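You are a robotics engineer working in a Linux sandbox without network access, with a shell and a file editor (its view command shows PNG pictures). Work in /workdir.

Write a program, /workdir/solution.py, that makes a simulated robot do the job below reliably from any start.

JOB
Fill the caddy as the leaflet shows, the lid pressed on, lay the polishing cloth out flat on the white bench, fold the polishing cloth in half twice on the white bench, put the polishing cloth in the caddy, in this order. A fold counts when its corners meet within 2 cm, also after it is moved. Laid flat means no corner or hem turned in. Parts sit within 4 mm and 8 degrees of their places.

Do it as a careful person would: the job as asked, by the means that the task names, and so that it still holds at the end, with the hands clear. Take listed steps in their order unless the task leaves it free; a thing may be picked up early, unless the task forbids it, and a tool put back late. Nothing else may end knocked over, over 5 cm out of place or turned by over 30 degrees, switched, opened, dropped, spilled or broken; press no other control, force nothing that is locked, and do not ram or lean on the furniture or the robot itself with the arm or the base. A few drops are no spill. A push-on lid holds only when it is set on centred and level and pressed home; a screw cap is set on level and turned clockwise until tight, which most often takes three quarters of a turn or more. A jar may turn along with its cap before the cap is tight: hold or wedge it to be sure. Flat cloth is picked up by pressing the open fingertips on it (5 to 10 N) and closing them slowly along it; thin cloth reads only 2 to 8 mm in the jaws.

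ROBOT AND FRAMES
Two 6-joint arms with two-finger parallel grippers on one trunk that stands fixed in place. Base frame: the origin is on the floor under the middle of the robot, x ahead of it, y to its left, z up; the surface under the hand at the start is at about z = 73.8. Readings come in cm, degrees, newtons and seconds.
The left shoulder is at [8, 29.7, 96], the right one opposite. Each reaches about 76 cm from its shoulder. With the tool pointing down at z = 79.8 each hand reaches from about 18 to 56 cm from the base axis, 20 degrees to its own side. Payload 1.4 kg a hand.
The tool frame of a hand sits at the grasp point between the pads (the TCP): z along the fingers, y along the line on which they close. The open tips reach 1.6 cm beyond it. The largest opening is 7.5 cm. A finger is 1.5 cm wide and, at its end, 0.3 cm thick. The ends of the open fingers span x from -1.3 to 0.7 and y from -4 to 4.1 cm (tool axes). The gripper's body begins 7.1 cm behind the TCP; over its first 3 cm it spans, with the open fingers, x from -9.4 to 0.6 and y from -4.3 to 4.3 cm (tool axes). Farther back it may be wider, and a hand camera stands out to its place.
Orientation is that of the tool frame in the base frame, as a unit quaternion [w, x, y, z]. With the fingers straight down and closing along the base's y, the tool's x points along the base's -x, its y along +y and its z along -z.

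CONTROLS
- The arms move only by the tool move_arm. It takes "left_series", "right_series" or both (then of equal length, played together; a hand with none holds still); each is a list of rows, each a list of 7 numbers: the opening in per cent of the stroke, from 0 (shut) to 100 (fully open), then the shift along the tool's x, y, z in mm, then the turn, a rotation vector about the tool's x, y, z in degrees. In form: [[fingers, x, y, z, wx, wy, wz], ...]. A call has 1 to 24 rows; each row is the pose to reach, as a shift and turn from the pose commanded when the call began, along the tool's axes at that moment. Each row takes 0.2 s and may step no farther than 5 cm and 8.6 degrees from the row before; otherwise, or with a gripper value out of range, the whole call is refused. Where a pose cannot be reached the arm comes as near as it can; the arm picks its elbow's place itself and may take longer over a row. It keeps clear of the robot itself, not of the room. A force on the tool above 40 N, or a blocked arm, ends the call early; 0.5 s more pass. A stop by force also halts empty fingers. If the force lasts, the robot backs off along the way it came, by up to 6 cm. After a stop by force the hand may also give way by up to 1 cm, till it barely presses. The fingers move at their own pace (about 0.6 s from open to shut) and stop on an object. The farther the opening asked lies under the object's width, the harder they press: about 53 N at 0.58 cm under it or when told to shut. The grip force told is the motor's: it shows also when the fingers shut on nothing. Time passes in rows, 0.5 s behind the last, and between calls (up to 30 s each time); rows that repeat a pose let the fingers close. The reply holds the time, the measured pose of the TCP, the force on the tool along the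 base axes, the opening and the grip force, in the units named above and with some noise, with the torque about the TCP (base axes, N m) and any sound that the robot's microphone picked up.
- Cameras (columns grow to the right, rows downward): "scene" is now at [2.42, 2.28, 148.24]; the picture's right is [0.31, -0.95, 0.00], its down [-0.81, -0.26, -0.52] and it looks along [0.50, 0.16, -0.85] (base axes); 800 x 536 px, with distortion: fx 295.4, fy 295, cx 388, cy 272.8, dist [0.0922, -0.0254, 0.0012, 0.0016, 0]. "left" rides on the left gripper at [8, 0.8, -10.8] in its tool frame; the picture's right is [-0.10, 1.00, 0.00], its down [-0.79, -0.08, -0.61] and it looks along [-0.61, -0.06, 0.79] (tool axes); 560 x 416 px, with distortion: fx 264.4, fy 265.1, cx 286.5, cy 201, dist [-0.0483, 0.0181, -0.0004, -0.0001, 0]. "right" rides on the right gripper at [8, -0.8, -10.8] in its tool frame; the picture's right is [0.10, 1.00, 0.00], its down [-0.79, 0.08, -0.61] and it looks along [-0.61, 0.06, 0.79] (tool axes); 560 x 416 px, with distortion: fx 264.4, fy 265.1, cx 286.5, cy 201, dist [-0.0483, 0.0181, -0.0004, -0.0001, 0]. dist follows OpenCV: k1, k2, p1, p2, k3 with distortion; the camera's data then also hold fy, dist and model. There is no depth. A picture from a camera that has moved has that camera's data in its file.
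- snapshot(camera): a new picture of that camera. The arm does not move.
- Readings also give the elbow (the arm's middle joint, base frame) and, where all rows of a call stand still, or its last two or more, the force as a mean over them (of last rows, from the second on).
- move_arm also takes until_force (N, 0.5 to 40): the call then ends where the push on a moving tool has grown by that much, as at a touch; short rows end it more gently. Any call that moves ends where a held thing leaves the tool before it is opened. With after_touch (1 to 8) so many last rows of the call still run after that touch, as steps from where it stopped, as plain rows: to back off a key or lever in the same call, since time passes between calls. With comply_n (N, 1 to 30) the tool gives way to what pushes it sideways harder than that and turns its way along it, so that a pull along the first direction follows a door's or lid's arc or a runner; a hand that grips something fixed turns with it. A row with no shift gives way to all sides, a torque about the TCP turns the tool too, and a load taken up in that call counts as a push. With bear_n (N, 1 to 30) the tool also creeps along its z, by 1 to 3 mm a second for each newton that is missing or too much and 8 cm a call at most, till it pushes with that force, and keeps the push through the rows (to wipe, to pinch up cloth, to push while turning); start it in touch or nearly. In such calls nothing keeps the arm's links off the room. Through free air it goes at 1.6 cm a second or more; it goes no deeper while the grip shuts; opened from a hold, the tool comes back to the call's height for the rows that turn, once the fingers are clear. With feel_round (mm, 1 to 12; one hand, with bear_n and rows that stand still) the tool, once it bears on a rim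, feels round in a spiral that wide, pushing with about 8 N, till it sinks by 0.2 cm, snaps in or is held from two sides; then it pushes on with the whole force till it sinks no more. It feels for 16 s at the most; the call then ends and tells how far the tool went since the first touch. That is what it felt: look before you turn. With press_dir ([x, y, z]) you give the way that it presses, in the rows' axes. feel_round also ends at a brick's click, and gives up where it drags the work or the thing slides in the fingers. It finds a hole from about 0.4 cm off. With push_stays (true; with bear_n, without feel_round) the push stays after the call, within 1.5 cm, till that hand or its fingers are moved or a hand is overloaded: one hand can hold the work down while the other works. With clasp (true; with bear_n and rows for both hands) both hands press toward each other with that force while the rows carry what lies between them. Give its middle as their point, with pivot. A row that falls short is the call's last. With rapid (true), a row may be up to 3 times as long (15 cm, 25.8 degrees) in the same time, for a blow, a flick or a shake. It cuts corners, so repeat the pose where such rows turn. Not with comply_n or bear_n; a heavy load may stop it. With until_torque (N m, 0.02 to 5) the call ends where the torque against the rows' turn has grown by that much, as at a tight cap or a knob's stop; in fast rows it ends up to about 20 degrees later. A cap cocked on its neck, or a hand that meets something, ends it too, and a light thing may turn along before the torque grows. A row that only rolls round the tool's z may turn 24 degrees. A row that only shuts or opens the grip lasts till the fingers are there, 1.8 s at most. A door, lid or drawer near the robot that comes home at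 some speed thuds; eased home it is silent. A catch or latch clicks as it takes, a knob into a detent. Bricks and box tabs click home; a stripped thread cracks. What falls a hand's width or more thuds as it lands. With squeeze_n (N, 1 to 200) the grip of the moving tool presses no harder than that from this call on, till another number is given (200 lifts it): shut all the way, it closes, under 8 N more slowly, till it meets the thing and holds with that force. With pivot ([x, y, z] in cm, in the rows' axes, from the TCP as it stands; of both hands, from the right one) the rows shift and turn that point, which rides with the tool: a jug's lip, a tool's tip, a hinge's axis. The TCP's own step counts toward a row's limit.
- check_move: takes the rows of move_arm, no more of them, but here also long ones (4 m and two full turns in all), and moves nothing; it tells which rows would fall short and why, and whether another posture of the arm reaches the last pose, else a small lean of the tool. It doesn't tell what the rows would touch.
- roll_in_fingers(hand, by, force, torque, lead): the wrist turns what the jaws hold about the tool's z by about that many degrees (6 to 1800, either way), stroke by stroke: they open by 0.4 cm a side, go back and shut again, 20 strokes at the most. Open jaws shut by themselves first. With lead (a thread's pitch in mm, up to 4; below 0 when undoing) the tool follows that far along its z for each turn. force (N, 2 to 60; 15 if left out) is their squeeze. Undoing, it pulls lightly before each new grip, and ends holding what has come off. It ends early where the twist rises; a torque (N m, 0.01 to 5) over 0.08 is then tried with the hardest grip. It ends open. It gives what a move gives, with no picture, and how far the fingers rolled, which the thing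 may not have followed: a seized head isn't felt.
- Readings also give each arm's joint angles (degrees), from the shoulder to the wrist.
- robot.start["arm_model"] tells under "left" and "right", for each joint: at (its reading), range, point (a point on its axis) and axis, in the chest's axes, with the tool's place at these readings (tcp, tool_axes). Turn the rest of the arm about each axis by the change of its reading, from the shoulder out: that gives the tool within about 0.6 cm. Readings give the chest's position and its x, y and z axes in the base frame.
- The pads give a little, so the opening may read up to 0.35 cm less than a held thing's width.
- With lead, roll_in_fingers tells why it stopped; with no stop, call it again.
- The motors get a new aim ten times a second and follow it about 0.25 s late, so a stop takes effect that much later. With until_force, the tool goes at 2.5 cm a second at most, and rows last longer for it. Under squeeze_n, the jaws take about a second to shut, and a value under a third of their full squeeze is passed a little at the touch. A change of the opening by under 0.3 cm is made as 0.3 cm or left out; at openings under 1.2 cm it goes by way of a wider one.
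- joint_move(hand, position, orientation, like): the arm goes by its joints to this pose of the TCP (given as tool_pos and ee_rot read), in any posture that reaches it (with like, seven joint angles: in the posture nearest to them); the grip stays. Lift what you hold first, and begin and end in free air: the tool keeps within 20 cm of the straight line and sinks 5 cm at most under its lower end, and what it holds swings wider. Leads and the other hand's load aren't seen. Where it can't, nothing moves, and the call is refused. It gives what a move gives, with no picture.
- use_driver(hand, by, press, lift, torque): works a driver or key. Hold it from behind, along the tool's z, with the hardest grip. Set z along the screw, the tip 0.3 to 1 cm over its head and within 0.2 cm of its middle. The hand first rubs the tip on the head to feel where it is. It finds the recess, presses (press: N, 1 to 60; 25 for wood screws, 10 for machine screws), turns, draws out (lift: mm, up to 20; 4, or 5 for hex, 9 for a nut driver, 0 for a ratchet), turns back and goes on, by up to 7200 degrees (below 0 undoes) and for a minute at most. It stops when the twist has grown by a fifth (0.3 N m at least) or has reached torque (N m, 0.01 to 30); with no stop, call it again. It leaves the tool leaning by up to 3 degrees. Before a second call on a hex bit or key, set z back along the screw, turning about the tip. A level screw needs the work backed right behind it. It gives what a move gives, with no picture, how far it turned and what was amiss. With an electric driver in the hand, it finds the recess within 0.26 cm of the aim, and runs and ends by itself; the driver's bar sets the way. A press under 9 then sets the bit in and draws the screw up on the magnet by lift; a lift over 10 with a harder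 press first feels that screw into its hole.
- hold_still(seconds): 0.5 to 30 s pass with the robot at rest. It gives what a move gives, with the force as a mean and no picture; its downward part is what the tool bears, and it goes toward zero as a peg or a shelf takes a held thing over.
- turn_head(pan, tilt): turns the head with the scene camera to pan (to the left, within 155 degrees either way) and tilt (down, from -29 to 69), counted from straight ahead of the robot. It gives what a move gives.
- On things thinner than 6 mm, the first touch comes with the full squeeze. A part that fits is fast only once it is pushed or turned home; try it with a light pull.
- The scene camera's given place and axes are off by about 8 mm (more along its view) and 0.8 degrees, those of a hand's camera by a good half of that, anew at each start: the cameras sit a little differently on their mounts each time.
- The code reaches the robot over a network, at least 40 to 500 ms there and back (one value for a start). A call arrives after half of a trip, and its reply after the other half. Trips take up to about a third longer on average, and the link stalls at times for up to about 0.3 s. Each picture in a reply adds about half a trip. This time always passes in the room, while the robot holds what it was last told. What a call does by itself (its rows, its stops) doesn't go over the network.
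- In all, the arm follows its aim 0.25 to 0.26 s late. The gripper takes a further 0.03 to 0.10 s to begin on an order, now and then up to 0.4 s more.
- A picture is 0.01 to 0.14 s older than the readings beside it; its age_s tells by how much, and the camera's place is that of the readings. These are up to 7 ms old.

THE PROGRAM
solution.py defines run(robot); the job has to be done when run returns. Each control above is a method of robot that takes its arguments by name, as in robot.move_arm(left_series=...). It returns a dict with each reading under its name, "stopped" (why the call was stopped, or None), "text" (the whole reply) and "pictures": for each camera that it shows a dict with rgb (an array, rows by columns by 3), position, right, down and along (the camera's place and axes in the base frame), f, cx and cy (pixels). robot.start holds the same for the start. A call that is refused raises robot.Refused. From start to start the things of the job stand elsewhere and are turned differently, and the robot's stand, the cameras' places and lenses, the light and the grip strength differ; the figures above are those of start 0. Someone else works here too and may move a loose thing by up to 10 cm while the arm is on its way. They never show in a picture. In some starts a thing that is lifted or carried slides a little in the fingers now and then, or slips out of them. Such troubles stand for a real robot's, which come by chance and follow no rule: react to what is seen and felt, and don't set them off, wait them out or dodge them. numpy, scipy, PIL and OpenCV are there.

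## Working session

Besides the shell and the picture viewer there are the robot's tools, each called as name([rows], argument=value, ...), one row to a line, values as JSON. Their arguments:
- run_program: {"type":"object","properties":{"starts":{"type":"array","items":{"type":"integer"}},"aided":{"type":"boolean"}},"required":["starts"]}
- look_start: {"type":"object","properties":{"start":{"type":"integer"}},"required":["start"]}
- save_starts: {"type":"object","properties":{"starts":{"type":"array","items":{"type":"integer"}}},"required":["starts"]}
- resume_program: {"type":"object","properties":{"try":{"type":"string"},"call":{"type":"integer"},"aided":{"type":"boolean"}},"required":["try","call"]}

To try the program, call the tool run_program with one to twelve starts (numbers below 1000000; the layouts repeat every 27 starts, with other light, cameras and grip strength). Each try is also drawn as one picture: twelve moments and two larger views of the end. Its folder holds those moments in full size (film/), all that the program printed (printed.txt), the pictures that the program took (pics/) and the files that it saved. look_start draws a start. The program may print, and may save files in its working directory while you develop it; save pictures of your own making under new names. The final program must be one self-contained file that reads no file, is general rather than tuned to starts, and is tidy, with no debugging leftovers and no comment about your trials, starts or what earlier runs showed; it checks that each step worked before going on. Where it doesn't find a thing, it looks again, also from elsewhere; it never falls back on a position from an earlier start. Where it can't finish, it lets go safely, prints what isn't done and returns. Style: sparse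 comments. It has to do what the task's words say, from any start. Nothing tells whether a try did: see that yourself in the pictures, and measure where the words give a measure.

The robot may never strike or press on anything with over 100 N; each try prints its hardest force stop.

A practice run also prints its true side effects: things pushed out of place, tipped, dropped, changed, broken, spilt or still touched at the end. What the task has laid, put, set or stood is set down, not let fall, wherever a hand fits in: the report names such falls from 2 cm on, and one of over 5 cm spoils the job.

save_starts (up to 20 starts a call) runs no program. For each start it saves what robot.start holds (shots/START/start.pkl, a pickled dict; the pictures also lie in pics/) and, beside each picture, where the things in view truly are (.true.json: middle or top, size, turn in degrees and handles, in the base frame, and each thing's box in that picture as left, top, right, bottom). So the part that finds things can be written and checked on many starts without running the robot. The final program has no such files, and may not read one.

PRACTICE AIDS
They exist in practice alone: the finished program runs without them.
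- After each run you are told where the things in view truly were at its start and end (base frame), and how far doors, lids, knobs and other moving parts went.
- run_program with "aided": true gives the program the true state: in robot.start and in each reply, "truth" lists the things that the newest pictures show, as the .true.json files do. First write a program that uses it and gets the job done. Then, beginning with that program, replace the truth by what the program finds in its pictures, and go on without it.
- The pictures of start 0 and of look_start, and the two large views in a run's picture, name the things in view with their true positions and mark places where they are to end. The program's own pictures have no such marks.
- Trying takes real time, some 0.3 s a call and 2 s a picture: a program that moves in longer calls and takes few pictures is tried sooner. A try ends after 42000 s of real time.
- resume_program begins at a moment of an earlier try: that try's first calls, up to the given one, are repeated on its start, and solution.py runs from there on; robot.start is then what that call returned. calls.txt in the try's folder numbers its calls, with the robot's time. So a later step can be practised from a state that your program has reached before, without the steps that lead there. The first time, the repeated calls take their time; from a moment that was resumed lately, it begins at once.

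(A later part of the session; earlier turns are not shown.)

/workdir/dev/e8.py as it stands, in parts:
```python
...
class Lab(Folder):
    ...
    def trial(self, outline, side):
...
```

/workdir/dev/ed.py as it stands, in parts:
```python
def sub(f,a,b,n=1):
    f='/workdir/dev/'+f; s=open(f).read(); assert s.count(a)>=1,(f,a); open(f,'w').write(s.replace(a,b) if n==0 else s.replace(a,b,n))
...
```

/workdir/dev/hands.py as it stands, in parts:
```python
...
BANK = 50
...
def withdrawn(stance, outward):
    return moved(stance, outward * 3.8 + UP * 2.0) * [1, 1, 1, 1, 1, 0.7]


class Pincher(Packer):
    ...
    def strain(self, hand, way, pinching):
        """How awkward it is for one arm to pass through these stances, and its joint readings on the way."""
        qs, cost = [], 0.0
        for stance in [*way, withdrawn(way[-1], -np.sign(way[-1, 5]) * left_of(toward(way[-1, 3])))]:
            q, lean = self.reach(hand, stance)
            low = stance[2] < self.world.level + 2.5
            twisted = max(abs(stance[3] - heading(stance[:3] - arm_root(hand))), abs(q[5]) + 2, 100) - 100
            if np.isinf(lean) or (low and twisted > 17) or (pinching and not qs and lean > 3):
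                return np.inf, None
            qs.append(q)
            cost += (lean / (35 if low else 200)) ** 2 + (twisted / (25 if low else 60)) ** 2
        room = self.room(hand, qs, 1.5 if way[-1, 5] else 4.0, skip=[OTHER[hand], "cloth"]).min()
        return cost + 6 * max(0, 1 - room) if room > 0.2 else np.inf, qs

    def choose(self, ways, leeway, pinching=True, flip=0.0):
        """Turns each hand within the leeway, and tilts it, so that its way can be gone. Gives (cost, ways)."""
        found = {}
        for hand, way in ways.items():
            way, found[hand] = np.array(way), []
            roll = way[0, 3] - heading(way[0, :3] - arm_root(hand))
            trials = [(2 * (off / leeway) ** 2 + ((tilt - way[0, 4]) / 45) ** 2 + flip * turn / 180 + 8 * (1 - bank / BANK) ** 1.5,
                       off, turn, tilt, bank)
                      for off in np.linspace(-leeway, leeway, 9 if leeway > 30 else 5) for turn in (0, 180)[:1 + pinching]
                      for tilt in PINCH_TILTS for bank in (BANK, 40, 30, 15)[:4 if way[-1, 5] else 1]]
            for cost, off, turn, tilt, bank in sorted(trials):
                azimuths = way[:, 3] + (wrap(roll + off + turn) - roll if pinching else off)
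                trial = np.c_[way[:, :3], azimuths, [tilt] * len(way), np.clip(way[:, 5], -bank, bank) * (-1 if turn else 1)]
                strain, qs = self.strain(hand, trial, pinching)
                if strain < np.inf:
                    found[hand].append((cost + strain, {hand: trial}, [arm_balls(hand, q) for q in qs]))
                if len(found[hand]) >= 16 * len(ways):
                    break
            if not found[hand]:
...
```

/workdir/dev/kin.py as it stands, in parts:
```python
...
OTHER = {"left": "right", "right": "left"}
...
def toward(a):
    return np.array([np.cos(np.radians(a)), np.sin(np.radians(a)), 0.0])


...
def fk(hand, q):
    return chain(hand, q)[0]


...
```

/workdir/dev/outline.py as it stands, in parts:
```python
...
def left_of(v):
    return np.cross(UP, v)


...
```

```bash
cd /workdir/dev && cat outline.py cdbg.py t20.py t6.py
```

```text
# ---------------------------------------------------------------- the cloth's outline

CLOTH_SIDE = 29.7
LEVEL = np.array([1.0, 1.0, 0.0])


def left_of(v):
    return np.cross(UP, v)


class Vertex:
    """A tip of the outline; square tells how much it looks like a free corner of the cloth."""

    def __init__(self, index, point, inward, square):
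        self.index, self.point, self.inward, self.square = index, point, inward, square


class Corner:
    """A square corner, with the ways along one of its hems and inward from that hem."""

    def __init__(self, point, along, inward):
        self.point, self.along, self.inward = point, along, inward
        self.diagonal = unit(along + inward)

    def at(self, along, inward, up=0.0):
        return self.point + self.along * along + self.inward * inward + UP * up

    def turned(self):
        return Corner(self.point, self.inward, self.along)


def hems_of(quad):
    """Each side's two corners, anticlockwise."""
    return [(Corner(a, unit(b - a), left_of(unit(b - a))), Corner(b, unit(a - b), left_of(unit(b - a))))
            for a, b in zip(quad, np.roll(quad, -1, 0))]


class Outline:
    """The cloth's rim in one picture, laid onto a level plane; it runs anticlockwise."""

    CELL, STEP = 0.125, 0.25

    def __init__(self, view, plane, half, bare):
        self.plane, self.half = plane, np.array(half, float)
        grid = plane_grid(plane, half, self.CELL)
        px = view.project(grid)
        self.known = view.shows(px) & (apply(inv(view.T), grid)[..., 2] > 1) & (sample(np.float32(bare), px) > 0.5)
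        r, g, b = cv2.split(view.smooth / view.white.astype(np.float32))
        rich = (np.minimum(r, g) - b) / (0.5 * (r + g) + 0.04)
        rough = cloth_mask(view, bare & view.clear)
        full = np.median(rich[rough]) if rough.any() else 1.0
        near = cv2.dilate(np.uint8(rough), np.ones((5, 5), np.uint8))
        self.mask = ndimage.binary_fill_holes((sample(rich * near, px) > 0.42 * full) & self.known)
        shade = np.log(sample(r + g, px) + 0.05)
        self.relief = ndimage.gaussian_gradient_magnitude(shade, 1.5) / self.CELL
        self.area = self.mask.sum() * self.CELL ** 2
        self.inside = cv2.distanceTransform(np.uint8(np.pad(self.known, 1)), cv2.DIST_L2, 3)[1:-1, 1:-1] * self.CELL
        rims = cv2.findContours(np.uint8(self.mask), cv2.RETR_EXTERNAL, cv2.CHAIN_APPROX_NONE)[0]
        self.rims = [self.trace(rim) for rim in sorted(rims, key=cv2.contourArea, reverse=True) if len(rim) > 50]
        self.points, self.seen = self.rims[0] if self.rims else (np.zeros((0, 3)), np.zeros(0, bool))

    def trace(self, rim):
        cells = rim[::-1 if cv2.contourArea(rim, True) > 0 else 1, 0, ::-1].astype(float)
        cells = ndimage.gaussian_filter1d(cells, 1.2, axis=0, mode="wrap")
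        run = np.r_[0, np.cumsum(norm(np.diff(cells, axis=0)))] * self.CELL
        cells = np.column_stack([np.interp(np.arange(0, run[-1], self.STEP), run, c) for c in cells.T])
        return self.place(cells), sample(self.inside, cells[:, ::-1]) > 0.4

    def place(self, cells):
        return apply(self.plane, np.c_[cells * self.CELL - self.half, np.zeros(len(cells))])

    def cells(self, points):
        return ((apply(inv(self.plane), points)[..., :2] + self.half) / self.CELL)[..., ::-1]

    def share(self, points):
        """How many of these points show, and how many of those show cloth, as shares."""
        px = self.cells(points)
        known = sample(self.inside, px) > 0.2
        return known.mean(), (sample(np.float32(self.mask), px) * known).sum() / max(known.sum(), 1)

    def stretch(self, index, first, last):
        return self.points[(index + np.arange(round(first / self.STEP), round(last / self.STEP) + 1)) % len(self.points)]

    def vertices(self):
        P, found = self.points, []
        legs = [unit(np.roll(P, -k * 10, 0) - P) for k in (1, -1)]
        bend = np.degrees(np.arctan2(np.cross(legs[0], legs[1])[:, 2], (legs[0] * legs[1]).sum(1))) % 360
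        for i in np.flatnonzero((bend == ndimage.minimum_filter1d(bend, 17, mode="wrap")) & (bend < 145) & self.seen):
            ahead, behind = self.stretch(i, 0.75, 6), self.stretch(i, -6, -0.75)[::-1]
            ways = [unit(leg[-1] - leg[0]) for leg in (ahead, behind)]
            crooked = max(np.abs((leg - leg[0]) @ left_of(way)).max() for leg, way in zip((ahead, behind), ways))
            angle = np.degrees(np.arccos(ways[0] @ ways[1]))
            flaws = ((angle - 90) / 16) ** 2 + ((bend[i] - 94) / 18) ** 2 + (crooked / 0.4) ** 2
            found.append(Vertex(i, P[i], unit(legs[0][i] + legs[1][i]), 1 / (1 + flaws)))
        return found

    def bulge(self, a, b):
        """How far the rim strays from the straight line between two vertices."""
        count = len(self.points)
        between = self.points[(a.index + np.linspace(0, wrap(b.index - a.index, count), 40).astype(int)) % count]
        return np.abs((between - a.point) @ left_of(unit(b.point - a.point))).max()

    def quad(self):
        """The corners, anticlockwise, of the four straight sides that fit the rim best."""
        P, normals, offsets = self.points, [], []
        way = unit(np.roll(P, -8, 0) - np.roll(P, 8, 0))
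        yaw = np.degrees(np.angle(np.exp(4j * np.arctan2(way[:, 1], way[:, 0])).sum())) / 4
        for along in map(toward, yaw + np.arange(0, 360, 90)):
            x, y = (P[way @ along >= min(0.8, np.sort(way @ along)[-3])] @ axis for axis in (along, left_of(along)))
            slope, offset = 0.0, np.median(y)
            for scale in (1.0, 0.5, 0.3):
                slope, offset = np.polyfit(x, y, 1, w=1 / np.hypot(scale, y - slope * x - offset))
            normals.append((left_of(along) - slope * along)[:2])
            offsets.append(offset)
        return np.array([np.r_[np.linalg.pinv([normals[k - 1], normals[k]]) @ [offsets[k - 1], offsets[k]], P[0, 2]] for k in range(4)])

    def hems(self):
        return hems_of(self.quad())

    def hem(self, side):
        return min(self.hems(), key=lambda ends: ends[0].inward @ side)

    def lack(self, corner):
        """How far the cloth stays behind a square corner, along its diagonal."""
        return min(((P - corner.point) @ corner.diagonal).min() for P, _ in self.rims)

    def stray(self, a, b):
        """How far the rim strays from the side between two corners, apart from its ends."""
        run, off = np.array([a.along, a.inward]) @ (self.points - a.point).T
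        return np.abs(off[(run > 5.5) & (run < norm(a.point - b.point) - 5.5) & (off < 7)]).max(initial=0)

    def ruffle(self, a, b):
        """How much a ridge or edge shows along the inside of a side, as where the hem is turned in."""
        band = np.array([[a.at(run, off) for off in np.arange(1.2, 6, 0.2)] for run in np.linspace(3, norm(a.point - b.point) - 3, 30)])
        return np.median(sample(self.relief, self.cells(band)).max(1))

    def flaw(self, sides):
        """Over 1 if this isn't the cloth halved once toward each of the sides, or spread out but for its corners."""
        hems = self.hems()
        wrong = [norm(a.point - b.point) - CLOTH_SIDE / (1 + any(abs(a.along @ side) > 0.7 for side in sides)) for a, b in hems]
        lack, stray = max(self.lack(a) for a, _ in hems), max(self.stray(a, b) for a, b in hems)
        dbg("flaw", self, wrong, lack, stray)
        return max(np.abs(wrong).max() / 1.3, lack / (1.5 if sides else 3.6), stray / 1.3)

    def tip(self, point, inward, within=3.5):
        """The outermost seen point of the rim near this one, or None."""
        best = None
        for P, seen in self.rims:
            depth = (P - point) @ inward
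            peak = depth == ndimage.minimum_filter1d(depth, 17, mode="wrap")
            for p in P[peak & ndimage.minimum_filter1d(seen, 3, mode="wrap") & (norm((P - point) * LEVEL) < within)]:
                best = p if best is None or norm(p - point) < norm(best - point) else best
        return best

    def corner(self, near, width=None):
        """Finds a square corner again by its hem and the edges that show at the hem's ends; or gives None."""
        if not self.rims:
            return None
        P = np.vstack([P[seen] for P, seen in self.rims])
        N = np.vstack([left_of(unit(np.roll(P, -3, 0) - np.roll(P, 3, 0)))[seen] for P, seen in self.rims])
        for band in (6.0, 3.5, 2.0, 1.0, 0.6, 0.5):
            edges = [near, near.turned()] + ([Corner(near.at(width, 0), near.inward, -near.along)] if width else [])
            rows, misses = [np.diag([0.05, 0.05, 6.0])], [np.zeros(3)]
            for edge in edges:
                run, off = np.array([edge.along, edge.inward]) @ (P - edge.point).T
                on = (np.abs(off) < band) & (N @ edge.inward > 0.9) & (run > 1 - band)
                on &= run < (9 if not width else width if edge is near else 5)
                on &= on.sum() >= 5
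                if edge is near and not on.any():
                    return None
                weight = 1 / np.hypot(1, run[on] / 4) / np.hypot(1, 3 * off[on] / band) / (1 if edge.point is near.point else 2)
                turn = left_of(P[on] - near.point) @ edge.inward
                rows.append(np.c_[np.tile(edge.inward[:2], (on.sum(), 1)), turn] * weight[:, None])
                misses.append(off[on] * weight)
            dx, dy, turn = np.linalg.lstsq(np.vstack(rows), np.concatenate(misses), rcond=None)[0]
            near = Corner(near.point + [dx, dy, 0], *np.array([near.along, near.inward]) @ rot_z(np.degrees(turn)).T)
        return near


def _DL(rig, p):
    a = apply(inv(rig.bench), p); return np.round(np.stack([a[..., 0] + BENCH_HALF[0], BENCH_HALF[1] - a[..., 1], a[..., 2]], -1), 1)
def _corners(rig):
    c = _D.truth.get('polishing cloth')
    if not c or 'own_corners' not in c: return None
    return np.array(c['own_corners']) + apply(rig.world.place('caddy'), UP * 1.5) - _D.truth['caddy']['centre']
def _meet(P):
    if P is None: return ''
    D = spatial.distance.cdist(P, P)
    return 'MEET %s all %.1f xy %.1f' % (np.round(min([D[0, 1], D[2, 3]], [D[0, 3], D[1, 2]], key=max), 1), D.max(), spatial.distance.pdist(P[:, :2]).max())
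def dbg_flaw(o, *m): o.measures = m
def dbg_cloth(rig, o, sides):
    v = _D.view; S = 6
    d, l = np.meshgrid(np.arange(47, -3, -1 / S), np.arange(-1, 64, 1 / S), indexing='ij')
    im = sample(v.rgb, v.project(apply(rig.bench, np.stack([d - BENCH_HALF[0], BENCH_HALF[1] - l, 0 * d], -1))))
    def px(p): a = _DL(rig, v.at_height(v.project(p), rig.world.level)); return np.array([int((a[1] + 1) * S), int((47 - a[0]) * S)])
    for t in o.vertices(): cv2.putText(im, '%.0f' % (100 * t.square), tuple(px(t.point - t.inward * 2) + [-8, 4]), 0, 0.45, (255, 0, 0), 1)
    P = _corners(rig); f = o.flaw(sides)
    for k, p in enumerate(P if P is not None else []):
        cv2.circle(im, tuple(px(p)), 2, (0, 0, 255), -1); cv2.putText(im, str(k), tuple(px(p) + [3, -3]), 0, 0.4, (0, 0, 255), 1)
    dbg('image', rig, 'top', im)
    say('CLOTH', len(sides), 'area %.2f' % (o.area / CLOTH_SIDE ** 2), 'flaw', float(f), *[np.round(m, 1) for m in o.measures if f < 3], *(('open', _D.truth['polishing cloth']['lies_open'], np.round(P[:, 2] - rig.world.level, 1) if f < 3 else '', _meet(P) if sides else '') if P is not None else ()))
    if f < 1.5 or not getattr(_D, 'once', 0): _D.once = 1; dbg('stage', rig, 's%d' % _D.calls); _D.notes.pop()
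    _D.notes.append('%s%.0f' % ('aFG'[len(sides)], 100 * o.area / CLOTH_SIDE ** 2))
    _D.n = getattr(_D, 'n', 0) + 1
    if _D.n > globals().get('MAXN', 99) or (globals().get('STRICT') and sides and f > 1): raise KeyError('enough')
def dbg_close(rig, v, o): o.view = v
def dbg_corner(rig, o, c, f):
    im = sample(o.view.rgb, o.view.project(plane_grid(o.plane, o.half, o.CELL)))
    def px(p): return tuple(np.round((apply(inv(o.plane), p)[:2] + o.half) / o.CELL).astype(int)[::-1].tolist())
    cv2.circle(im, px(c.point), 2, (255, 0, 0), -1)
    for leg in (f.along, f.inward) if f else []: cv2.line(im, px(f.point), px(f.point + 6 * leg), (0, 0, 255), 1)
    P = _corners(rig); b = ''; A = np.array([c.along, c.inward, UP])
    if P is not None and f:
        low = P[P[:, 2] < rig.world.level + 2.5]; b = (f.point - low[np.argmin(norm((low - f.point) * LEVEL))]) if len(low) else np.zeros(3)
        _D.bias = {**getattr(_D, 'bias', {}), o.view.hand: b * LEVEL * (norm(b * LEVEL) < 2)}; b = np.round(A @ b, 1)
    say('  corner', f and np.round(A @ (f.point - c.point), 1)[:2], 'seen-true', b)
    cv2.imwrite('k%03d.jpg' % _D.calls, im[::-1, ::-1, ::-1])
def dbg_hold(rig, value, cost, hold): say('  hold', float(value), float(cost), *['%s %s %.2f' % (h[0], _DL(rig, t.point)[:2], getattr(t, 'square', 9)) for h, t in hold.items()])
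def _ways(rig, ways): return ['%s %s>%s roll %.0f>%.0f tilt %d bank %d lean %s' % (h[0], *[_DL(rig, s[:3])[:2].round().astype(int) for s in w[[0, -1]]], *[s[3] - heading(s[:3] - arm_root(h)) for s in w[[0, -1]]], w[0, 4], w[-1, 5], rig.reach(h, w[-1])[1]) for h, w in (ways or {}).items()]
def dbg_lay(rig, cost, ways): say('  lay', float(cost), *_ways(rig, ways))
def dbg_half(rig, S): _D.half = {h: '%.1f/%.0f' % (rig.gap(h), rig.state[h + '_finger_force']) for h in S}
def dbg_pinch(rig, S): say('  pinch', *['%s %s %.2f %s' % (h[0], _D.half[h], rig.gap(h), s[3:].round()) for h, s in S.items()])
def _fmt(v): return '[' + ' '.join('%.1f' % x for x in v) + ']'
def dbg_mates(rig, mates): _D.mates = mates
def dbg_down(rig, mates):
    _D.mates = mates = mates or _D.mates
    for h, m in mates.items() if globals().get('DOWN') else []:
        v = rig.look(h); cv2.imwrite('p%03d.jpg' % _D.calls, v.rgb[:, :, ::-1]); P = _corners(rig); t = rig.tips(h); A = np.array([m.along, m.inward, UP])
        if P is None: continue
        near = [k for k in range(4) if norm((P[k] - t) * LEVEL) < 11 and P[k, 2] > t[2] - 14]
        say('  DOWN', h[0], 'z %.1f' % (t[2] - rig.world.level), rig.gap(h), *['%d%s' % (k, np.round(A @ (P[k] + getattr(_D, 'bias', {}).get(h, 0) - rig.grounded(t)), 1)) for k in near], _meet(P) if len(near) > 1 else '')
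def dbg_end(rig):
    rig.look(); say('END', _meet(_corners(rig))); _D.notes.append(_meet(_corners(rig)))
def dbg_tell(rig, tag, azimuth, hands):
    if not globals().get('DOWN'): return
    for h in hands: v = rig.look(h); cv2.imwrite('m%03d.jpg' % _D.calls, v.rgb[:, :, ::-1])
    P = _corners(rig); A = np.array([toward(azimuth + 90), toward(azimuth), UP])
    if P is not None: say('T', tag, *['%.2f' % rig.gap(h) for h in HANDS], *[_fmt(A @ (p - rig.grounded(P.mean(0)))) for p in P], _meet(P))
def dbg_lack(rig, lack):
    P = _corners(rig); say('  lack', lack, *(['D %.1f/%.1f z' % (norm((P[0] - P[2])[:2]), norm((P[1] - P[3])[:2])), _fmt(P[:, 2] - rig.world.level), np.argmin(norm(P - rig.tips(_D.view.hand)))] if P is not None else []))
from t6 import *
import lib
exec(open('cdbg.py').read())
class Sq(Outline):
    def __init__(s,T,half): s.q=apply(T,np.array([[-1,-1,0],[1,-1,0],[1,1,0],[-1,1,0]])*[*half,0])
    def quad(s): return s.q
def show(r,p):
    if np.isinf(p[0]): return 'inf'
    w=p[1];return '%.1f %s t%d/%d b%d/%d l%d/%d'%(p[0],('far' if p[2]['left'].inward[0]<0 else 'near') if p[3] else 'Z',*[w[h][0,4] for h in HANDS],*[abs(w[h][-1,5]) for h in HANDS],*[r.reach(h,w[h][-1])[1] for h in HANDS])
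for s in map(int,sys.argv[1:]):
    r=fake(s);r.__class__=Folder;r.heap=r.heap[:0];t=time.time()
    for n in PARTS:
        if 'caddy' in r.world.on: r.world.put(n,r.seat(n),on='caddy')
        else: r.world.forget(n)
    S=r.site=r.find_site();out='%d site %s %d'%(s,S[:2,3].astype(int),round(heading(S[:3,0])))
    p=r.plan_fold(Sq(S,[14.85]*2).hems(),[]);out+=' | '+show(r,p)+' %.0fs'%(time.time()-t)
    k=(-1 if p[2]['left'].inward@S[:3,0]<0 else 1) if len(p)>1 and p[3] else -0.5
    o=Sq(S@pose(p=[7.4*k,0,0]),[7.425,14.85]);side=S[:3,0]*np.sign(k)
    b=r.plan_slide(o,side);out+=' | slide %.1f'%b[0]
    if len(b)>1:
        c=o.q.mean(0);m=[np.mean([w[i,:3] for w in b[1].values()],0) for i in (0,-1)]
        q=(o.q-m[0])@b[2].T+m[1];out+=' %s %d | '%(q.mean(0)[:2].astype(int),heading(b[2][:,0]))+show(r,r.plan_fold(hems_of(q),[b[2]@side]))
    print(out,'%.0fs'%(time.time()-t),flush=True)
from lib import *
def fake(s):
    d=pickle.load(open(f'/workdir/shots/{s}/start.pkl','rb'));th=things(s)
    class R: start=d
    r=Packer.__new__(Packer);Arms.__init__(r,R);r.world=w=World({});w.q=r.q;tb=th['white bench_top']
    w.reset('bench',[*tb['top'][:2],tb['yaw']+90,tb['top'][2]],[.1]*4)
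    for n,N in NAMES.items():
        if N in th: w.put(n,pose(rot_z(th[N]['yaw']*(n in('caddy','cork','stand'))),[*th[N]['centre'][:2],w.level]))
    if 'stand' not in w.on: w.put('stand',r.bench@pose(p=[-7,-13,0]))
    w.put('leaflet',r.bench@pose(p=[10,-7,0]))
    c=np.array(th['polishing cloth']['centre']) if 'polishing cloth' in th else None
    r.heap=np.zeros((0,3)) if c is None else c+np.random.default_rng(0).uniform(-1,1,(40,3))*[7,4,0]
    return r
if __name__=='__main__':
  def dbg(k,*a):
    global out
    if k=='plan':
        b=a[2];out+=' | %s %.1f'%(a[1],b[0])+(' %s t%d%s'%(b[1][0],b[2].tilt,' RELAY' if b[4] is not None else '') if len(b)>2 else ' (%d,%d)'%a[3:5])
  import lib;lib.dbg=dbg
  for s in map(int,sys.argv[1:]):
    r=fake(s);out='';t=time.time()
    if 'caddy' not in r.world.on: print(s,'no caddy');continue
    for n in PARTS:
        if n in r.world.on:
            try: r.plan(n)
            except Trouble as e: pass
        r.world.put(n,r.seat(n),on='caddy')
    print(s,out,'%.0fs'%(time.time()-t))
```

```bash
cd /workdir/dev && cat body.py rig.py
```

```text
# ---------------------------------------------------------------- the robot's body

STROKE = 7.5
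FINGER_OUTLINE = np.array([[0.77, 1.96, -4.86], [0.7, 0.67, -1.58], [0.64, 0.13, 1.55], [0.0, 0, 1.37],
                           [-0.65, 0, 1.26], [-2.12, 0, -0.54], [-4.02, 0, -3.57]])
FINGER_BODY = np.array([[x, y, z] for z, far, thick in (
    (1.4, -0.65, 0.3), (0.6, -1.25, 0.4), (-0.3, -2.0, 0.5), (-1.3, -2.6, 0.7), (-2.4, -3.3, 1.05),
    (-3.6, -4.05, 1.5), (-5.2, -5.1, 2.15), (-7.1, -6.2, 2.3))
    for x in np.linspace(0.72, far, 3 if z > -2 else 5) for y in (0, thick)])
FINGER_SLIDE = np.vstack([rectangle([-4.3, 0.3, z], [5.1, 2.2]) for z in (-6.8, -9.5)])
PALM = np.array([[x, y, z] for x in np.linspace(-9.4, 0.7, 6) for y in np.linspace(-4.3, 4.3, 5)
                 for z in (-6.9, -10.2) if z > -8 or abs(y) > 4])
CAMERA_SIZE = 1.6
SHELF = Box([23.5, 81, 4])
SHELF_AT = np.array([3.5, 0, 85.6])
BALL = unit([[a, b, c] for a in (-1, 0, 1) for b in (-1, 0, 1) for c in (-1, 0, 1) if a or b or c])


def both_fingers(points, gap):
    return [(points + [0, gap / 2, 0]) * [1, s, 1] for s in (1, -1)]


def gripper_parts(gap):
    return both_fingers(FINGER_BODY, gap) + both_fingers(FINGER_SLIDE, gap) + [PALM]


def tip_drop(R, gap=0.0):
    """How far the lowest point of the fingers lies below the TCP."""
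    return -(np.vstack(both_fingers(FINGER_OUTLINE[2:], gap)) @ R[2, :3]).min()


def limbs(hand, q):
    """Upper arm, elbow, forearm, wrist, motor, camera stalk and camera as (end, end, radius)."""
    T, (shoulder, elbow, fore, wrist) = chain(hand, q)
    bend = elbow + rot_z(q[0]) @ rot_y(q[1] + q[2] - 90) @ [5, 0, 5.5]
    motor, foot, lens = apply(T, [[-4.4, 0, -11], [-2, 0, -12.5], [8.6, 0.8 * SIDE[hand], -11.6]])
    return [(shoulder, elbow, 4.2), (elbow, bend, 5.4), (bend, fore, 4.6), (fore, wrist, 4.8),
            (wrist, motor, 3.4), (foot, lens, 0.8), (lens, lens, CAMERA_SIZE)]


def limb_balls(hand, q):
    a, b, radius = (np.array(v) for v in zip(*limbs(hand, q)))
    t = np.linspace(0, 1, 5)[:, None]
    return (a[:, None] + t * (b - a)[:, None]).reshape(-1, 3), np.repeat(radius, len(t))


def arm_balls(hand, q):
    """Arm and hand as balls, with the gap that the robot keeps between the arms' links."""
    centres, radii = limb_balls(hand, q)
    radii[:20] += 1.0
    return np.c_[np.vstack([centres, apply(fk(hand, q), [[-4.4, 0, -8], [-1, 0, -2]])]), np.r_[radii, 5.5, 2.5]]


def apart(a, b):
    return (spatial.distance.cdist(a[:, :3], b[:, :3]) - a[:, 3:] - b[:, 3]).min()


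def row_share(hand, a, b):
    """The step between two sets of joint readings, as a share of the longest row."""
    step = untwist(inv(fk(hand, a)) @ fk(hand, b))
    return max(norm(step[:3]) / 5.0, norm(step[3:]) / 8.6)


class Trouble(Exception):
    """The job can't go on."""


class Slip(Trouble):
    """A step went wrong and may be tried again."""


class Blocked(Slip):
    """A step can't be done with things lying as they do."""


class Arms:
    """Drives the soft joints. Friction makes each trail its order by a slack, which is learnt on the way."""

    STIFFNESS = np.array([1.3, 1.25, 1.3, 0.37, 0.25, 0.25])

    def __init__(self, robot):
        self.robot = robot
        self.q, self.heard = {}, []
        self.read(robot.start)
        self.order = dict(self.q)
        self.synced = dict.fromkeys(HANDS, False)
        self.way = {hand: np.zeros(6) for hand in HANDS}
        self.lag = {hand: np.c_[np.zeros(6), [0.26, 0.88, 0.56, 0.5, 0.48, 0.38]] for hand in HANDS}
        self.doubt = {hand: np.tile(np.diag([0.1, 0.02]), (6, 1, 1)) for hand in HANDS}
        self.grip = {hand: self.gap(hand) if self.state[hand + "_finger_force"] < 5 else 0.0 for hand in HANDS}

    def read(self, reply):
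        if "left_tool_pos" in reply:
            self.state = reply
            for hand in HANDS:
                R = Rotation.from_quat(np.roll(reply[hand + "_ee_rot"], -1)).as_matrix()
                self.q[hand] = ik(hand, pose(R, reply[hand + "_tool_pos"]), False)
        if reply.get("heard"):
            self.heard.append(str(reply["heard"]))
        return reply

    def gap(self, hand):
        return self.state[hand + "_finger_gap"]

    def sync(self, hand):
        """Makes the commanded pose a known one; for a hand in free air."""
        if not self.synced[hand]:
            q = self.q[hand]
            T = fk(hand, q)
            try:
                reply = self.robot.joint_move(hand=hand, position=T[:3, 3].tolist(),
                                              orientation=np.roll(Rotation.from_matrix(T[:3, :3]).as_quat(), 1).tolist())
            except self.robot.Refused:
                return
            self.read(reply)
            self.order[hand], self.way[hand], self.synced[hand] = q, np.zeros(6), not reply["stopped"]
            self.lag[hand][:, 0] = 0

    def play(self, orders, **options):
        """Plays each hand's (joint orders, opening) rows together. Gives why they ended early, if so."""
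        rows = {hand: [(self.order[hand], self.grip[hand])] for hand in orders}
        for k in range(max(map(len, orders.values()))):
            goal = {hand: series[min(k, len(series) - 1)] for hand, series in orders.items()}
            for count in itertools.count(2):
                steps = {hand: np.linspace(rows[hand][-1][0], goal[hand][0], count) for hand in orders}
                if all(row_share(hand, a, b) < 0.93 for hand, qs in steps.items() for a, b in zip(qs, qs[1:])):
                    break
            for hand, qs in steps.items():
                rows[hand] += [(q, goal[hand][1]) for q in qs[1:]]
        scale = np.repeat([10, 1], 3)
        for first in range(1, max(map(len, rows.values())), 24):
            series = {}
            for hand in orders:
                back = inv(fk(hand, self.order[hand]))
                part = rows[hand][first:first + 24]
                series[hand + "_series"] = [
                    np.r_[np.clip(100 * grip / STROKE, 0, 100), untwist(back @ fk(hand, q)) * scale].tolist()
                    for q, grip in part]
                self.order[hand], self.grip[hand] = part[-1]
            reply = self.read(self.robot.move_arm(**series, **options))
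            why = reply["stopped"] or next((f"short: {v}" for k, v in reply.items() if "out of reach" in k), None)
            if why:
                self.synced = dict.fromkeys(HANDS, False)
                for hand in orders:
                    self.order[hand], self.way[hand] = self.q[hand], np.zeros(6)
                return why
        return None

    def follow(self, paths, free=True, **options):
        """Makes the joints themselves follow the rows; learns from where they end up if the hand is free."""
        orders, moved, start = {}, {}, dict(self.q)
        for hand, path in paths.items():
            at, (sag, slack) = self.q[hand], self.lag[hand].T
            orders[hand], moved[hand] = [], np.zeros(6, bool)
            for q, grip in path:
                going = np.abs(q - at) > 0.04
                self.way[hand] = np.where(going, np.sign(q - at), self.way[hand])
                at = np.where(going, q, at)
                moved[hand] |= going
                orders[hand].append((at + sag + self.way[hand] * slack * np.where(moved[hand], 1, 0.7), grip))
        why = self.play(orders, **options)
        for hand, path in paths.items() if free and not why else []:
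            miss, P = path[-1][0] - self.q[hand], self.doubt[hand]
            drift = 0.012 + min(0.003 * norm(self.q[hand] - start[hand]), 0.08) if self.synced[hand] else 1.0
            P += np.array([0.3, 1, 1, 1, 0.4, 0.4])[:, None, None] * np.diag([drift, 0.0003])
            H = np.c_[np.ones(6), self.way[hand]] * moved[hand][:, None]
            spread = (P @ H[..., None])[..., 0]
            gain = spread / ((spread * H).sum(1, keepdims=True) + 0.04 + 0.2 * (self.q[hand][2] < 40))
            self.lag[hand] = np.clip(self.lag[hand] + gain * np.clip(miss, -2.5, 2.5)[:, None], [-3, 0], [3, 1.5])
            self.synced[hand] &= np.abs(miss).max() < 4
            P -= gain[..., None] * spread[:, None]
        dbg("follow", self, paths, why)
        return why

    def pushing(self, hand, q, force):
        """The orders with which the tool, held at q, pushes with this force."""
        torque = np.degrees(jacobian(hand, q)[:3].T) @ force / 100
        sag, slack = self.lag[hand].T
        return q + sag + torque / self.STIFFNESS + slack * np.clip(torque / self.STIFFNESS, -1, 1) * 0.6


# ---------------------------------------------------------------- looking and moving

class Rig(Arms):
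    """The arms and cameras in the room; poses here are true ones, as far as the pictures tell."""

    def __init__(self, robot):
        super().__init__(robot)
        views = {hand: View(robot.snapshot(camera=hand)["pictures"][hand]) for hand in HANDS}
        self.world = World({hand: inv(fk(hand, self.q[hand])) @ views[hand].told for hand in HANDS})
        self.world.q = self.q
        self.white = {}
        self.heap = np.zeros((0, 3))
        self.fingers_seen = {}
        for hand, view in views.items():
            view.hand, view.q = hand, self.q[hand]
            self.fingers_seen[hand] = self.gap(hand) > 7 and self.world.observe_fingers(view, self.gap(hand)) > 0.7

    @property
    def bench(self):
        return self.world.place("bench")

    def tool(self, hand):
        return self.world.tool(hand, self.q[hand])

    def solve(self, hand, T, strict=True):
        q = ik(hand, T, strict)
        if q is None:
            return None
        q = q - self.world.joint_error(hand, q)
        if strict and ((q < JOINT_MIN) | (q > JOINT_MAX)).any():
            return None
        return np.clip(q, JOINT_MIN, JOINT_MAX)

    def look(self, hand=None):
        camera = hand or "scene"
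        view = View(self.robot.snapshot(camera=camera)["pictures"][camera])
        view.hand = hand
        if hand:
            view.q = self.q[hand]
            self.world.arm_moved(hand, view.q)
            if not self.fingers_seen[hand] and self.gap(hand) > 4 and not self.world.riders(hand):
                self.fingers_seen[hand] = self.world.observe_fingers(view, self.gap(hand)) > 0.7
        view.T = self.world.camera(view)
        back = inv(view.T)
        hidden = view.hull(apply(back, SHELF.corners + SHELF_AT), 3) & (hand is None)
        for other in HANDS:
            for points in gripper_parts(self.gap(other)):
                hidden |= view.hull(apply(back @ self.tool(other), points), 4)
            q = self.q[other] + self.world.joint_error(other, self.q[other])
            for a, b, radius in limbs(other, q) if other != hand else []:
                hidden |= view.hull(apply(back, np.vstack([a + BALL * (radius + 0.7), b + BALL * (radius + 0.7)])), 3)
        view.clear = ~hidden
        if "bench" in self.world.slot:
            self.balance(view)
        dbg("look", self, view)
        return view

    def balance(self, view):
        white, weight = bench_white(view, self.bench, ~self.cover(view, "bench"))
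        total, sum_ = self.white.get(view.hand, (1e-3, 1e-3 * np.percentile(view.smooth, 70, axis=(0, 1))))
        self.white[view.hand] = total, sum_ = total + weight, sum_ + weight * white
        view.white = sum_ / total

    def cover(self, view, name):
        """The pixels in which other things stand before this one."""
        def far(thing):
            return norm(self.world.place(thing)[:2, 3] - view.T[:2, 3])

        mask = np.zeros_like(view.clear)
        for other, on in self.world.on.items():
            if other in (name, "leaflet", self.world.on.get(name)) or self.world.on.get(name) in HANDS:
                continue
            if name in ("bench", "caddy") or on in HANDS or far(other) < far(name) - 1:
                mask |= view.hull(apply(inv(view.T) @ self.world.place(other), SHAPES[other].corners), 2)
        return mask

    def observe(self, view, name, need=0.5, commit=True):
        clear = view.clear
        edge_maps(view)
        view.clear = clear & ~self.cover(view, name)
        support = self.world.observe(view, name, need, commit)
        dbg("observe", self, view, name, support)
        view.clear = clear
        return support

    def in_sight(self, view, name):
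        px = view.project(apply(self.world.place(name), np.vstack([P for _, P, _ in SHAPES[name].skin()])))
        return (view.shows(px) * (sample(np.float32(self.cover(view, name)), px) < 0.5)).mean()

    def distance(self, points, skip=(), low=0.0):
        """From points to the walls and to whatever stands on the bench."""
        local = apply(inv(self.bench), points)
        room = np.minimum(BENCH_HALF[0] - local[..., 0], BENCH_HALF[1] - local[..., 1]) - 1.5
        beside = local[..., 1] + BENCH_HALF[1]
        room = np.minimum(room, np.maximum(beside + 1, local[..., 2] - 4))
        room = np.minimum(room, np.maximum(beside + 12, local[..., 2] - 19))
        for name in self.world.on:
            if name in skip or self.world.on[name] in HANDS:
                continue
            local = apply(inv(self.world.place(name)), points)
            if name == "leaflet":
                top = LEAFLET_FACE[2]
                before = local @ unit([-top[2], 0, top[0]])
                room = np.minimum(room, np.max([before, np.abs(local[..., 1]) - top[1], local[..., 2] - top[2]], 0) - 1)
            else:
                if name == "caddy":
                    in_tray = TRAY_HALF - np.abs(local - TRAY_MIDDLE)[..., :2].max(-1)
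                    local[..., 2] += low + np.clip(in_tray, 0, CADDY_TOP - CADDY_FLOOR)
                near = (local[..., 2] ** 2 < 400) & (norm(local[..., :2]) < SHAPES[name].radius + 8)
                room[near] = np.minimum(room[near], SHAPES[name].distance(local[near]))
        if len(self.heap) and "cloth" not in skip:
            room = np.minimum(room, spatial.cKDTree(self.heap).query(points, distance_upper_bound=11)[0] - 2.5)
        return np.minimum(room, 8)

    def rooms(self, hand, qs, gap, load=None, skip=()):
        """Free space round the arm and its load, for each set of joint readings: to things, the trunk and the other arm."""
        qs = [q + self.world.joint_error(hand, q) for q in qs]
        local = np.vstack(gripper_parts(gap))
        grounded = local[:, 2] > -2
        if load is not None:
            local, grounded = np.vstack([local, load]), np.r_[grounded, np.ones(len(load), bool)]
        balls = [limb_balls(hand, q) for q in qs]
        points = np.array([np.vstack([b, apply(fk(hand, q), local)]) for q, (b, _) in zip(qs, balls)])
        radii = np.r_[balls[0][1], np.zeros(len(local))]
        low = 1.3 * np.r_[0 * balls[0][1], grounded]
        things = (np.minimum(self.distance(points, skip, low), points[..., 2] - self.world.level + low) - radii).min(1)
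        outer, size = points[:, 15:], radii[15:] + np.where(radii[15:] == CAMERA_SIZE, 4.0, 1.5)
        own = np.minimum(SHELF.distance(outer - SHELF_AT), norm(outer - arm_root(hand) + UP * 2) - 6) - size
        own = np.minimum(own.min(1), (norm(points[..., :2] - [-2, 0]) - radii).min(1) - 6)
        other, between = OTHER[hand], np.full(len(qs), 8.0)
        if other not in skip:
            centres, sizes = limb_balls(other, self.q[other])
            jaws = apply(fk(other, self.q[other]), np.vstack(gripper_parts(self.gap(other)))[::3])
            balls = np.c_[np.vstack([centres, jaws]), np.r_[sizes, np.ones(len(jaws))]]
            between = [apart(np.c_[P, radii], balls) - 3.5 for P in points]
        return np.c_[things, own, between]

    def room(self, *arguments, **options):
        return self.rooms(*arguments, **options).min(1)

    def load(self, hand):
        for name in self.world.riders(hand):
            return apply(inv(self.tool(hand)) @ self.world.place(name), SHAPES[name].corners)
        return None

    def line(self, hand, goal, step=2.0, start=None, ease=True):
        """Joint readings along a straight way."""
        start = self.tool(hand) if start is None else start
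        d = untwist(inv(start) @ goal)
        length = max(norm(d[:3]) / step, norm(d[3:]) / (2.2 * step), 0.01)
        t = np.linspace(0, 1, int(np.ceil(length)) + 1)[1:]
        if ease:
            t = np.r_[t[:-1], 1 - 0.25 * t[0], 1]
        return [self.solve(hand, blend(start, goal, k), False) for k in t]

    def go(self, hand, qs, grip=None, **options):
        grip = self.grip[hand] if grip is None else grip
        return self.follow({hand: [(q, grip) for q in qs]}, **options)

    def glide(self, hand, goal, step=1.5, grip=None, **options):
        return self.go(hand, self.line(hand, goal, step), grip, **options)

    def jaws(self, hand, grip, rows=2, **options):
        return self.play({hand: [(self.order[hand], grip)] * rows}, **options)

    def detours(self, hand, ends):
        """Ways by the joints between two sets of readings, from the lowest to the most roundabout."""
        for out in (0, 9):
            for height, draw_in in ((0, 0), (8, 0), (12, 0), (16, 0), (20, 0), (25, 0), (25, 0.3), (34, 0.3)):
                sides = []
                for q in ends:
                    T = self.world.tool(hand, q)
                    up = shifted(T, UP * max(0, self.world.level + height - T[2, 3]) + [out * (T[0, 3] < 32), 0, 0])
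                    sides.append([q] + self.line(hand, up, 1.5, T, False))
                middle = through(sides[0][-1], sides[1][-1])
                middle += np.outer(np.sin(np.linspace(0, np.pi, len(middle))), [0, -110, 60, 0, 0, 0]) * draw_in
                yield np.vstack([sides[0], middle, sides[1][::-1]])
        dice = np.random.default_rng(0)
        for _ in range(80 * (not self.world.riders(hand))):
            yield through(ends[0], *(0.8 * a + 0.2 * b + dice.normal(0, 18, 6) for a, b in (ends, ends[::-1])), ends[1])

    def route(self, hand, goal, gap, load=None, skip=()):
        """The first way to the goal that has room to spare, else the one with most room."""
        ends = [self.q[hand], goal]
        tight = self.rooms(hand, ends, gap, load, skip)
        best = (-np.inf, None)
        for way in self.detours(hand, ends):
            way = np.clip(way, JOINT_MIN, JOINT_MAX)
            tips = np.array([fk(hand, q)[:3, 3] for q in way])
            allowed = np.min([tight[k] + 0.15 * norm(tips - tips[-k])[:, None] - 0.3 for k in (0, 1)], 0)
            spare = (self.rooms(hand, way, gap, load, skip) - np.minimum(allowed, 1.8)).min()
            if spare > best[0]:
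                best = (spare, way)
            if spare > 0:
                break
        dbg("route", self, hand, len(best[1]), best[0], tight.min(1))
        if best[0] < -1.6:
            raise Blocked(f"the {hand} arm has no free way")
        return thinned(hand, best[1], 0.82 if self.synced[hand] and best[0] > 0 else 0.4)

    def travel(self, hand, goal, grip=None, load=None, skip=()):
        """Takes a hand to a pose, or to joint readings, round whatever is in its way."""
        goal = goal if goal.ndim == 1 else self.solve(hand, goal, False)
        load = self.load(hand) if load is None else load
        for _ in range(4):
            why = self.go(hand, self.route(hand, goal, max(self.gap(hand), grip or 0), load, skip), grip)
            if not why and not self.synced[hand] and self.room(hand, [self.q[hand]], self.gap(hand), load)[0] > 1.5:
                self.sync(hand)
            if not why or not why.startswith("short"):
                return why
            # Held off by the robot's own body: lifting the wrist frees the camera.
            self.go(hand, [np.clip(self.q[hand] - [0, 0, 0, 24, 0, 0], JOINT_MIN - 2, JOINT_MAX)])
        return why

    def hides(self, hand, q, watch):
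        """The share of the watched points that the arm hides from the head."""
        eye = np.array([2.0, 0.0, 148.0])
        centres, radii = limb_balls(hand, q)
        centres = np.vstack([centres, apply(fk(hand, q), [[-3, 0, -6], [0, 0, -1]])]) - eye
        aside = norm(np.cross(unit(watch - eye)[:, None], centres)) - np.r_[radii, 7, 5]
        return (aside.min(1) < 2.5).mean()

    def park(self, hands=HANDS, watch=None, passing=()):
        """Draws arms back to where they hide least of the watched points, and let the other arm pass."""
        if watch is None:
            watch = plane_grid(self.bench @ pose(p=[-13, 0, 0]), (20, 45), 5).reshape(-1, 3)
        for hand in hands:
            qs = [np.array([heading(self.bench[:3, 0]) + SIDE[hand] * turn, *bend, 0, 0])
                  for turn in (-60, -25, -10, 5, 25, 50, 80) for bend in ((-48, 100, 80), (-45, 130, 50), (15, 85, 55))]
            qs = [q for q in qs if abs(q[0]) < JOINT_MAX[0]]
            room = self.room(hand, qs, STROKE, skip=[OTHER[hand]])
            cost = [20 * self.hides(hand, q, watch) + max(0, 5 - free) + 0.004 * np.abs(q - self.q[hand]).max()
                    + 0.5 * (q[1] > 0) for q, free in zip(qs, room)]
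            for other in passing:
                cost += np.maximum([7 - apart(arm_balls(hand, q), arm_balls(OTHER[hand], other)) for q in qs], 0)
            for k in np.argsort(cost)[:3]:
                with contextlib.suppress(Blocked):
                    if np.abs(qs[k] - self.q[hand]).max() < 5 or not self.travel(hand, qs[k]):
                        break


def through(*stops):
    return np.vstack([np.linspace(a, b, int(np.abs(b - a).max() / 2) + 2) for a, b in zip(stops, stops[1:])])


def thinned(hand, way, pace=0.82):
    """As few of the joint readings as make rows of a good length, with a soft end."""
    kept = [way[0]]
    for q, following in zip(way[1:], way[2:]):
        if row_share(hand, kept[-1], following) > pace:
            kept.append(q)
    return kept[1:] + [0.25 * kept[-1] + 0.75 * way[-1], way[-1]]
```

```bash
cd /workdir/dev && cat > /tmp/e.py <<'EOF'
from ed import *
sub('hands.py','''        room = self.room(hand, qs, 1.5 if way[-1, 5] else 4.0, skip=[OTHER[hand], "cloth"]).min()
''','''        if way[-1, 5]:
            fingers = fk(hand, qs[-2])[:3, 2]
            cost += 8 * max(0, 1 - np.degrees(np.arctan2(fingers @ inward, -fingers[2])) / BANK) ** 1.5
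        room = self.room(hand, qs, 1.5 if way[-1, 5] else 4.0, skip=[OTHER[hand], "cloth"]).min()
''')
sub('hands.py','''        qs, cost = [], 0.0
        for stance in [*way, withdrawn(way[-1], -np.sign(way[-1, 5]) * left_of(toward(way[-1, 3])))]:''','''        qs, cost, inward = [], 0.0, np.sign(way[-1, 5]) * left_of(toward(way[-1, 3]))
        for stance in [*way, withdrawn(way[-1], -inward)]:''')
sub('hands.py','''            trials = [(2 * (off / leeway) ** 2 + ((tilt - way[0, 4]) / 45) ** 2 + flip * turn / 180 + 8 * (1 - bank / BANK) ** 1.5,
                       off, turn, tilt, bank)''','''            trials = [(2 * (off / leeway) ** 2 + ((tilt - way[0, 4]) / 45) ** 2 + flip * turn / 180, off, turn, tilt, bank)''')
sub('hands.py','''bank in sorted(trials):''','''bank in sorted(trials, key=lambda trial: trial[0] - trial[-1] / 10):''')
EOF
python /tmp/e.py 2>&1 || (cp /tmp/e.py e_.py && python e_.py); cat ed.py; cat lib.py | head -30; (python t20.py 0 1 3 4 5 6 7 8 9 10 11 12 13 > /tmp/a.txt 2>&1 &  python t20.py 2 14 15 16 17 18 19 20 21 22 23 24 25 > /tmp/b.txt 2>&1; wait; cat /tmp/a.txt /tmp/b.txt)
```

```text
Traceback (most recent call last):
  File "/tmp/e.py", line 1, in <module>
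    from ed import *
ModuleNotFoundError: No module named 'ed'
def sub(f,a,b,n=1):
    f='/workdir/dev/'+f; s=open(f).read(); assert s.count(a)>=1,(f,a); open(f,'w').write(s.replace(a,b) if n==0 else s.replace(a,b,n))
def between(f,a,b,new):
    f='/workdir/dev/'+f; s=open(f).read(); i=s.index(a); j=s.index(b,i) if b else len(s); open(f,'w').write(s[:i]+new+s[j:])
import sys,time,os; sys.path.insert(0,'/workdir/dev')
from util import *
from truth import things
MODS=[m for m in ('kin','view','shapes','body','world','find','rig','parts','outline','hands','cloth','job') if os.path.exists(f'/workdir/dev/{m}.py')]
def dbg(*a,**k): pass
for m in MODS: exec(compile(open(f'/workdir/dev/{m}.py').read(),f'/workdir/dev/{m}.py','exec'))
NAMES={'tin':'beeswax tin','lid':'tin lid','brush':'round wax brush','flask':'small oil flask','cork':'cork block','stand':'brush stand','caddy':'caddy'}
def joints(st,h):
    a=st[h+'_joint angles'];s=SIDE[h]
    return np.array([-s*a[0],a[1],a[3],a[4],s*(a[5]-90),-s*a[6]])
def mask_robot(v,st):
    B=inv(v.T);m=v.hull(apply(B,SHELF.corners+SHELF_AT),3)
    for h in HANDS:
        q=joints(st,h)
        for a,b,r in limbs(h,q): m|=v.hull(apply(B,np.vstack([a+BALL*(r+.7),b+BALL*(r+.7)])),3)
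        for P in gripper_parts(7.5): m|=v.hull(apply(B@fk(h,q),P),5)
    v.clear=~m
def draw(v,shape,T,im,c=(255,0,255)):
    _,px,_=edge_pixels(v,shape,T)
    for p in np.round(px).astype(int): im[p[1],p[0]]=c
def run_dir(n,s): return f'/workdir/runs/{int(n):03d}_start{s}'
_R={}
def replies(d):
    if d not in _R: _R[d]=pickle.load(open(d+'/replies.pkl','rb'))
    return _R[d]
def looks(d): return [k for k,r in enumerate(replies(d)) if r[0]=='snapshot']
def get_view(d,n):
    name,k,r=replies(d)[n];cam=k['camera'];p=dict(r['pictures'][cam])
    F=[f for f in sorted(glob.glob(d+'/pics/*.png'),key=lambda f:int(os.path.basename(f).split('_')[0])) if not os.path.basename(f).startswith('000')]
    L=looks(d);p['rgb']=cv2.imread(F[L.index(n)-len(L)])[:,:,::-1].copy()
0 site [42 30] -11 | 8.8 Z t0/24 b0/0 l0/3 3s | slide 10.6 [40 24] -90 | 10.1 Z t-35/24 b0/0 l0/17 51s
1 site [45 16] 5 | 8.1 Z t0/12 b0/0 l0/0 3s | slide 10.4 [47 16] 59 | 9.9 Z t-35/24 b0/0 l0/2 37s
3 site [44  8] -6 | 8.1 Z t0/12 b0/0 l0/0 2s | slide 10.0 [45  4] -59 | 9.7 Z t46/35 b0/0 l0/0 34s
4 site [43  7] -5 | 8.1 Z t0/12 b0/0 l0/0 2s | slide 10.1 [45  0] -74 | 9.7 Z t46/35 b0/0 l0/0 34s
5 site [43  7] -7 | 8.1 Z t0/12 b0/0 l0/0 3s | slide 10.0 [43  4] -74 | 9.7 Z t35/46 b0/0 l0/0 34s
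6 site [43  3] -12 | 8.1 Z t0/12 b0/0 l0/0 2s | slide 10.0 [45  2] -60 | 9.7 Z t46/35 b0/0 l0/0 33s
7 site [46 21] -12 | 8.5 Z t0/12 b0/0 l0/4 2s | slide 10.1 [43 18] 74 | 9.8 Z t-35/24 b0/0 l0/6 35s
8 site [45  9] -8 | 8.1 Z t0/12 b0/0 l0/0 2s | slide 10.0 [44  6] 75 | 9.7 Z t35/46 b0/0 l0/0 33s
9 site [47  0] -9 | 8.1 Z t0/12 b0/0 l0/0 2s | slide 10.0 [49  0] -59 | 9.7 Z t35/46 b0/0 l0/0 35s
10 site [44  3] -15 | 8.1 Z t0/12 b0/0 l0/0 2s | slide 10.0 [46  3] -59 | 9.7 Z t35/46 b0/0 l0/0 36s
11 site [44  3] -12 | 8.1 Z t0/12 b0/0 l0/0 2s | slide 10.0 [46  2] -60 | 9.7 Z t35/46 b0/0 l0/0 34s
12 site [46 16] 7 | 8.1 Z t0/12 b0/0 l0/4 3s | slide 10.1 [49 10] -60 | 9.7 Z t46/35 b0/0 l0/0 38s
13 site [41 23] -10 | 8.6 Z t0/12 b0/0 l0/1 3s | slide 10.3 [40 17] 90 | 9.8 Z t-35/24 b0/0 l0/4 45s
2 site [ 41 -13] 58 | inf 2s | slide 10.7 [ 47 -10] -105 | 10.2 Z t35/-35 b0/0 l0/9 42s
14 site [46  8] -4 | 8.1 Z t0/12 b0/0 l0/0 2s | slide 10.0 [47  4] -60 | 9.7 Z t35/46 b0/0 l0/0 34s
15 site [43  9] -9 | 8.1 Z t0/12 b0/0 l0/0 2s | slide 10.0 [43  6] 75 | 9.7 Z t35/46 b0/0 l0/0 34s
16 site [41 23] -6 | 8.4 Z t0/12 b0/0 l0/2 3s | slide 10.3 [40 17] -89 | 9.8 Z t-35/24 b0/0 l0/4 45s
17 site [57 10] -6 | 8.2 Z t0/12 b0/0 l1/10 3s | slide 10.4 [60  7] -59 | 9.7 Z t46/35 b0/0 l0/5 41s
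18 site [ 47 -21] 54 | 8.1 near t35/24 b50/40 l0/40 3s | slide 12.1 [ 51 -15] -105 | 10.8 Z t46/-24 b0/0 l0/11 48s
19 site [41  2] -6 | 8.1 Z t0/12 b0/0 l0/0 2s | slide 10.0 [43  2] -74 | 9.7 Z t46/35 b0/0 l0/0 34s
20 site [45  8] 1 | 8.1 Z t0/12 b0/0 l0/0 2s | slide 10.0 [48  6] -59 | 9.7 Z t46/35 b0/0 l0/0 36s
21 site [44 13] -7 | 8.1 Z t0/12 b0/0 l0/0 2s | slide 10.0 [43 10] 74 | 9.8 Z t-35/24 b0/0 l0/0 35s
22 site [42  2] -8 | 8.1 Z t0/12 b0/0 l0/0 2s | slide 10.0 [44  1] -59 | 9.7 Z t46/35 b0/0 l0/0 32s
23 site [39 17] -24 | inf 3s | slide 11.0 [39  4] -59 | 10.3 Z t35/46 b0/0 l0/0 52s
24 site [43 17] -18 | 8.6 Z t0/12 b0/0 l0/0 3s | slide 10.1 [41 11] 90 | 9.8 Z t-35/24 b0/0 l0/0 41s
25 site [45 31] -16 | 8.9 Z t0/24 b0/0 l0/8 3s | slide 11.0 [44 22] -75 | 10.3 Z t-35/35 b0/0 l0/13 47s
```

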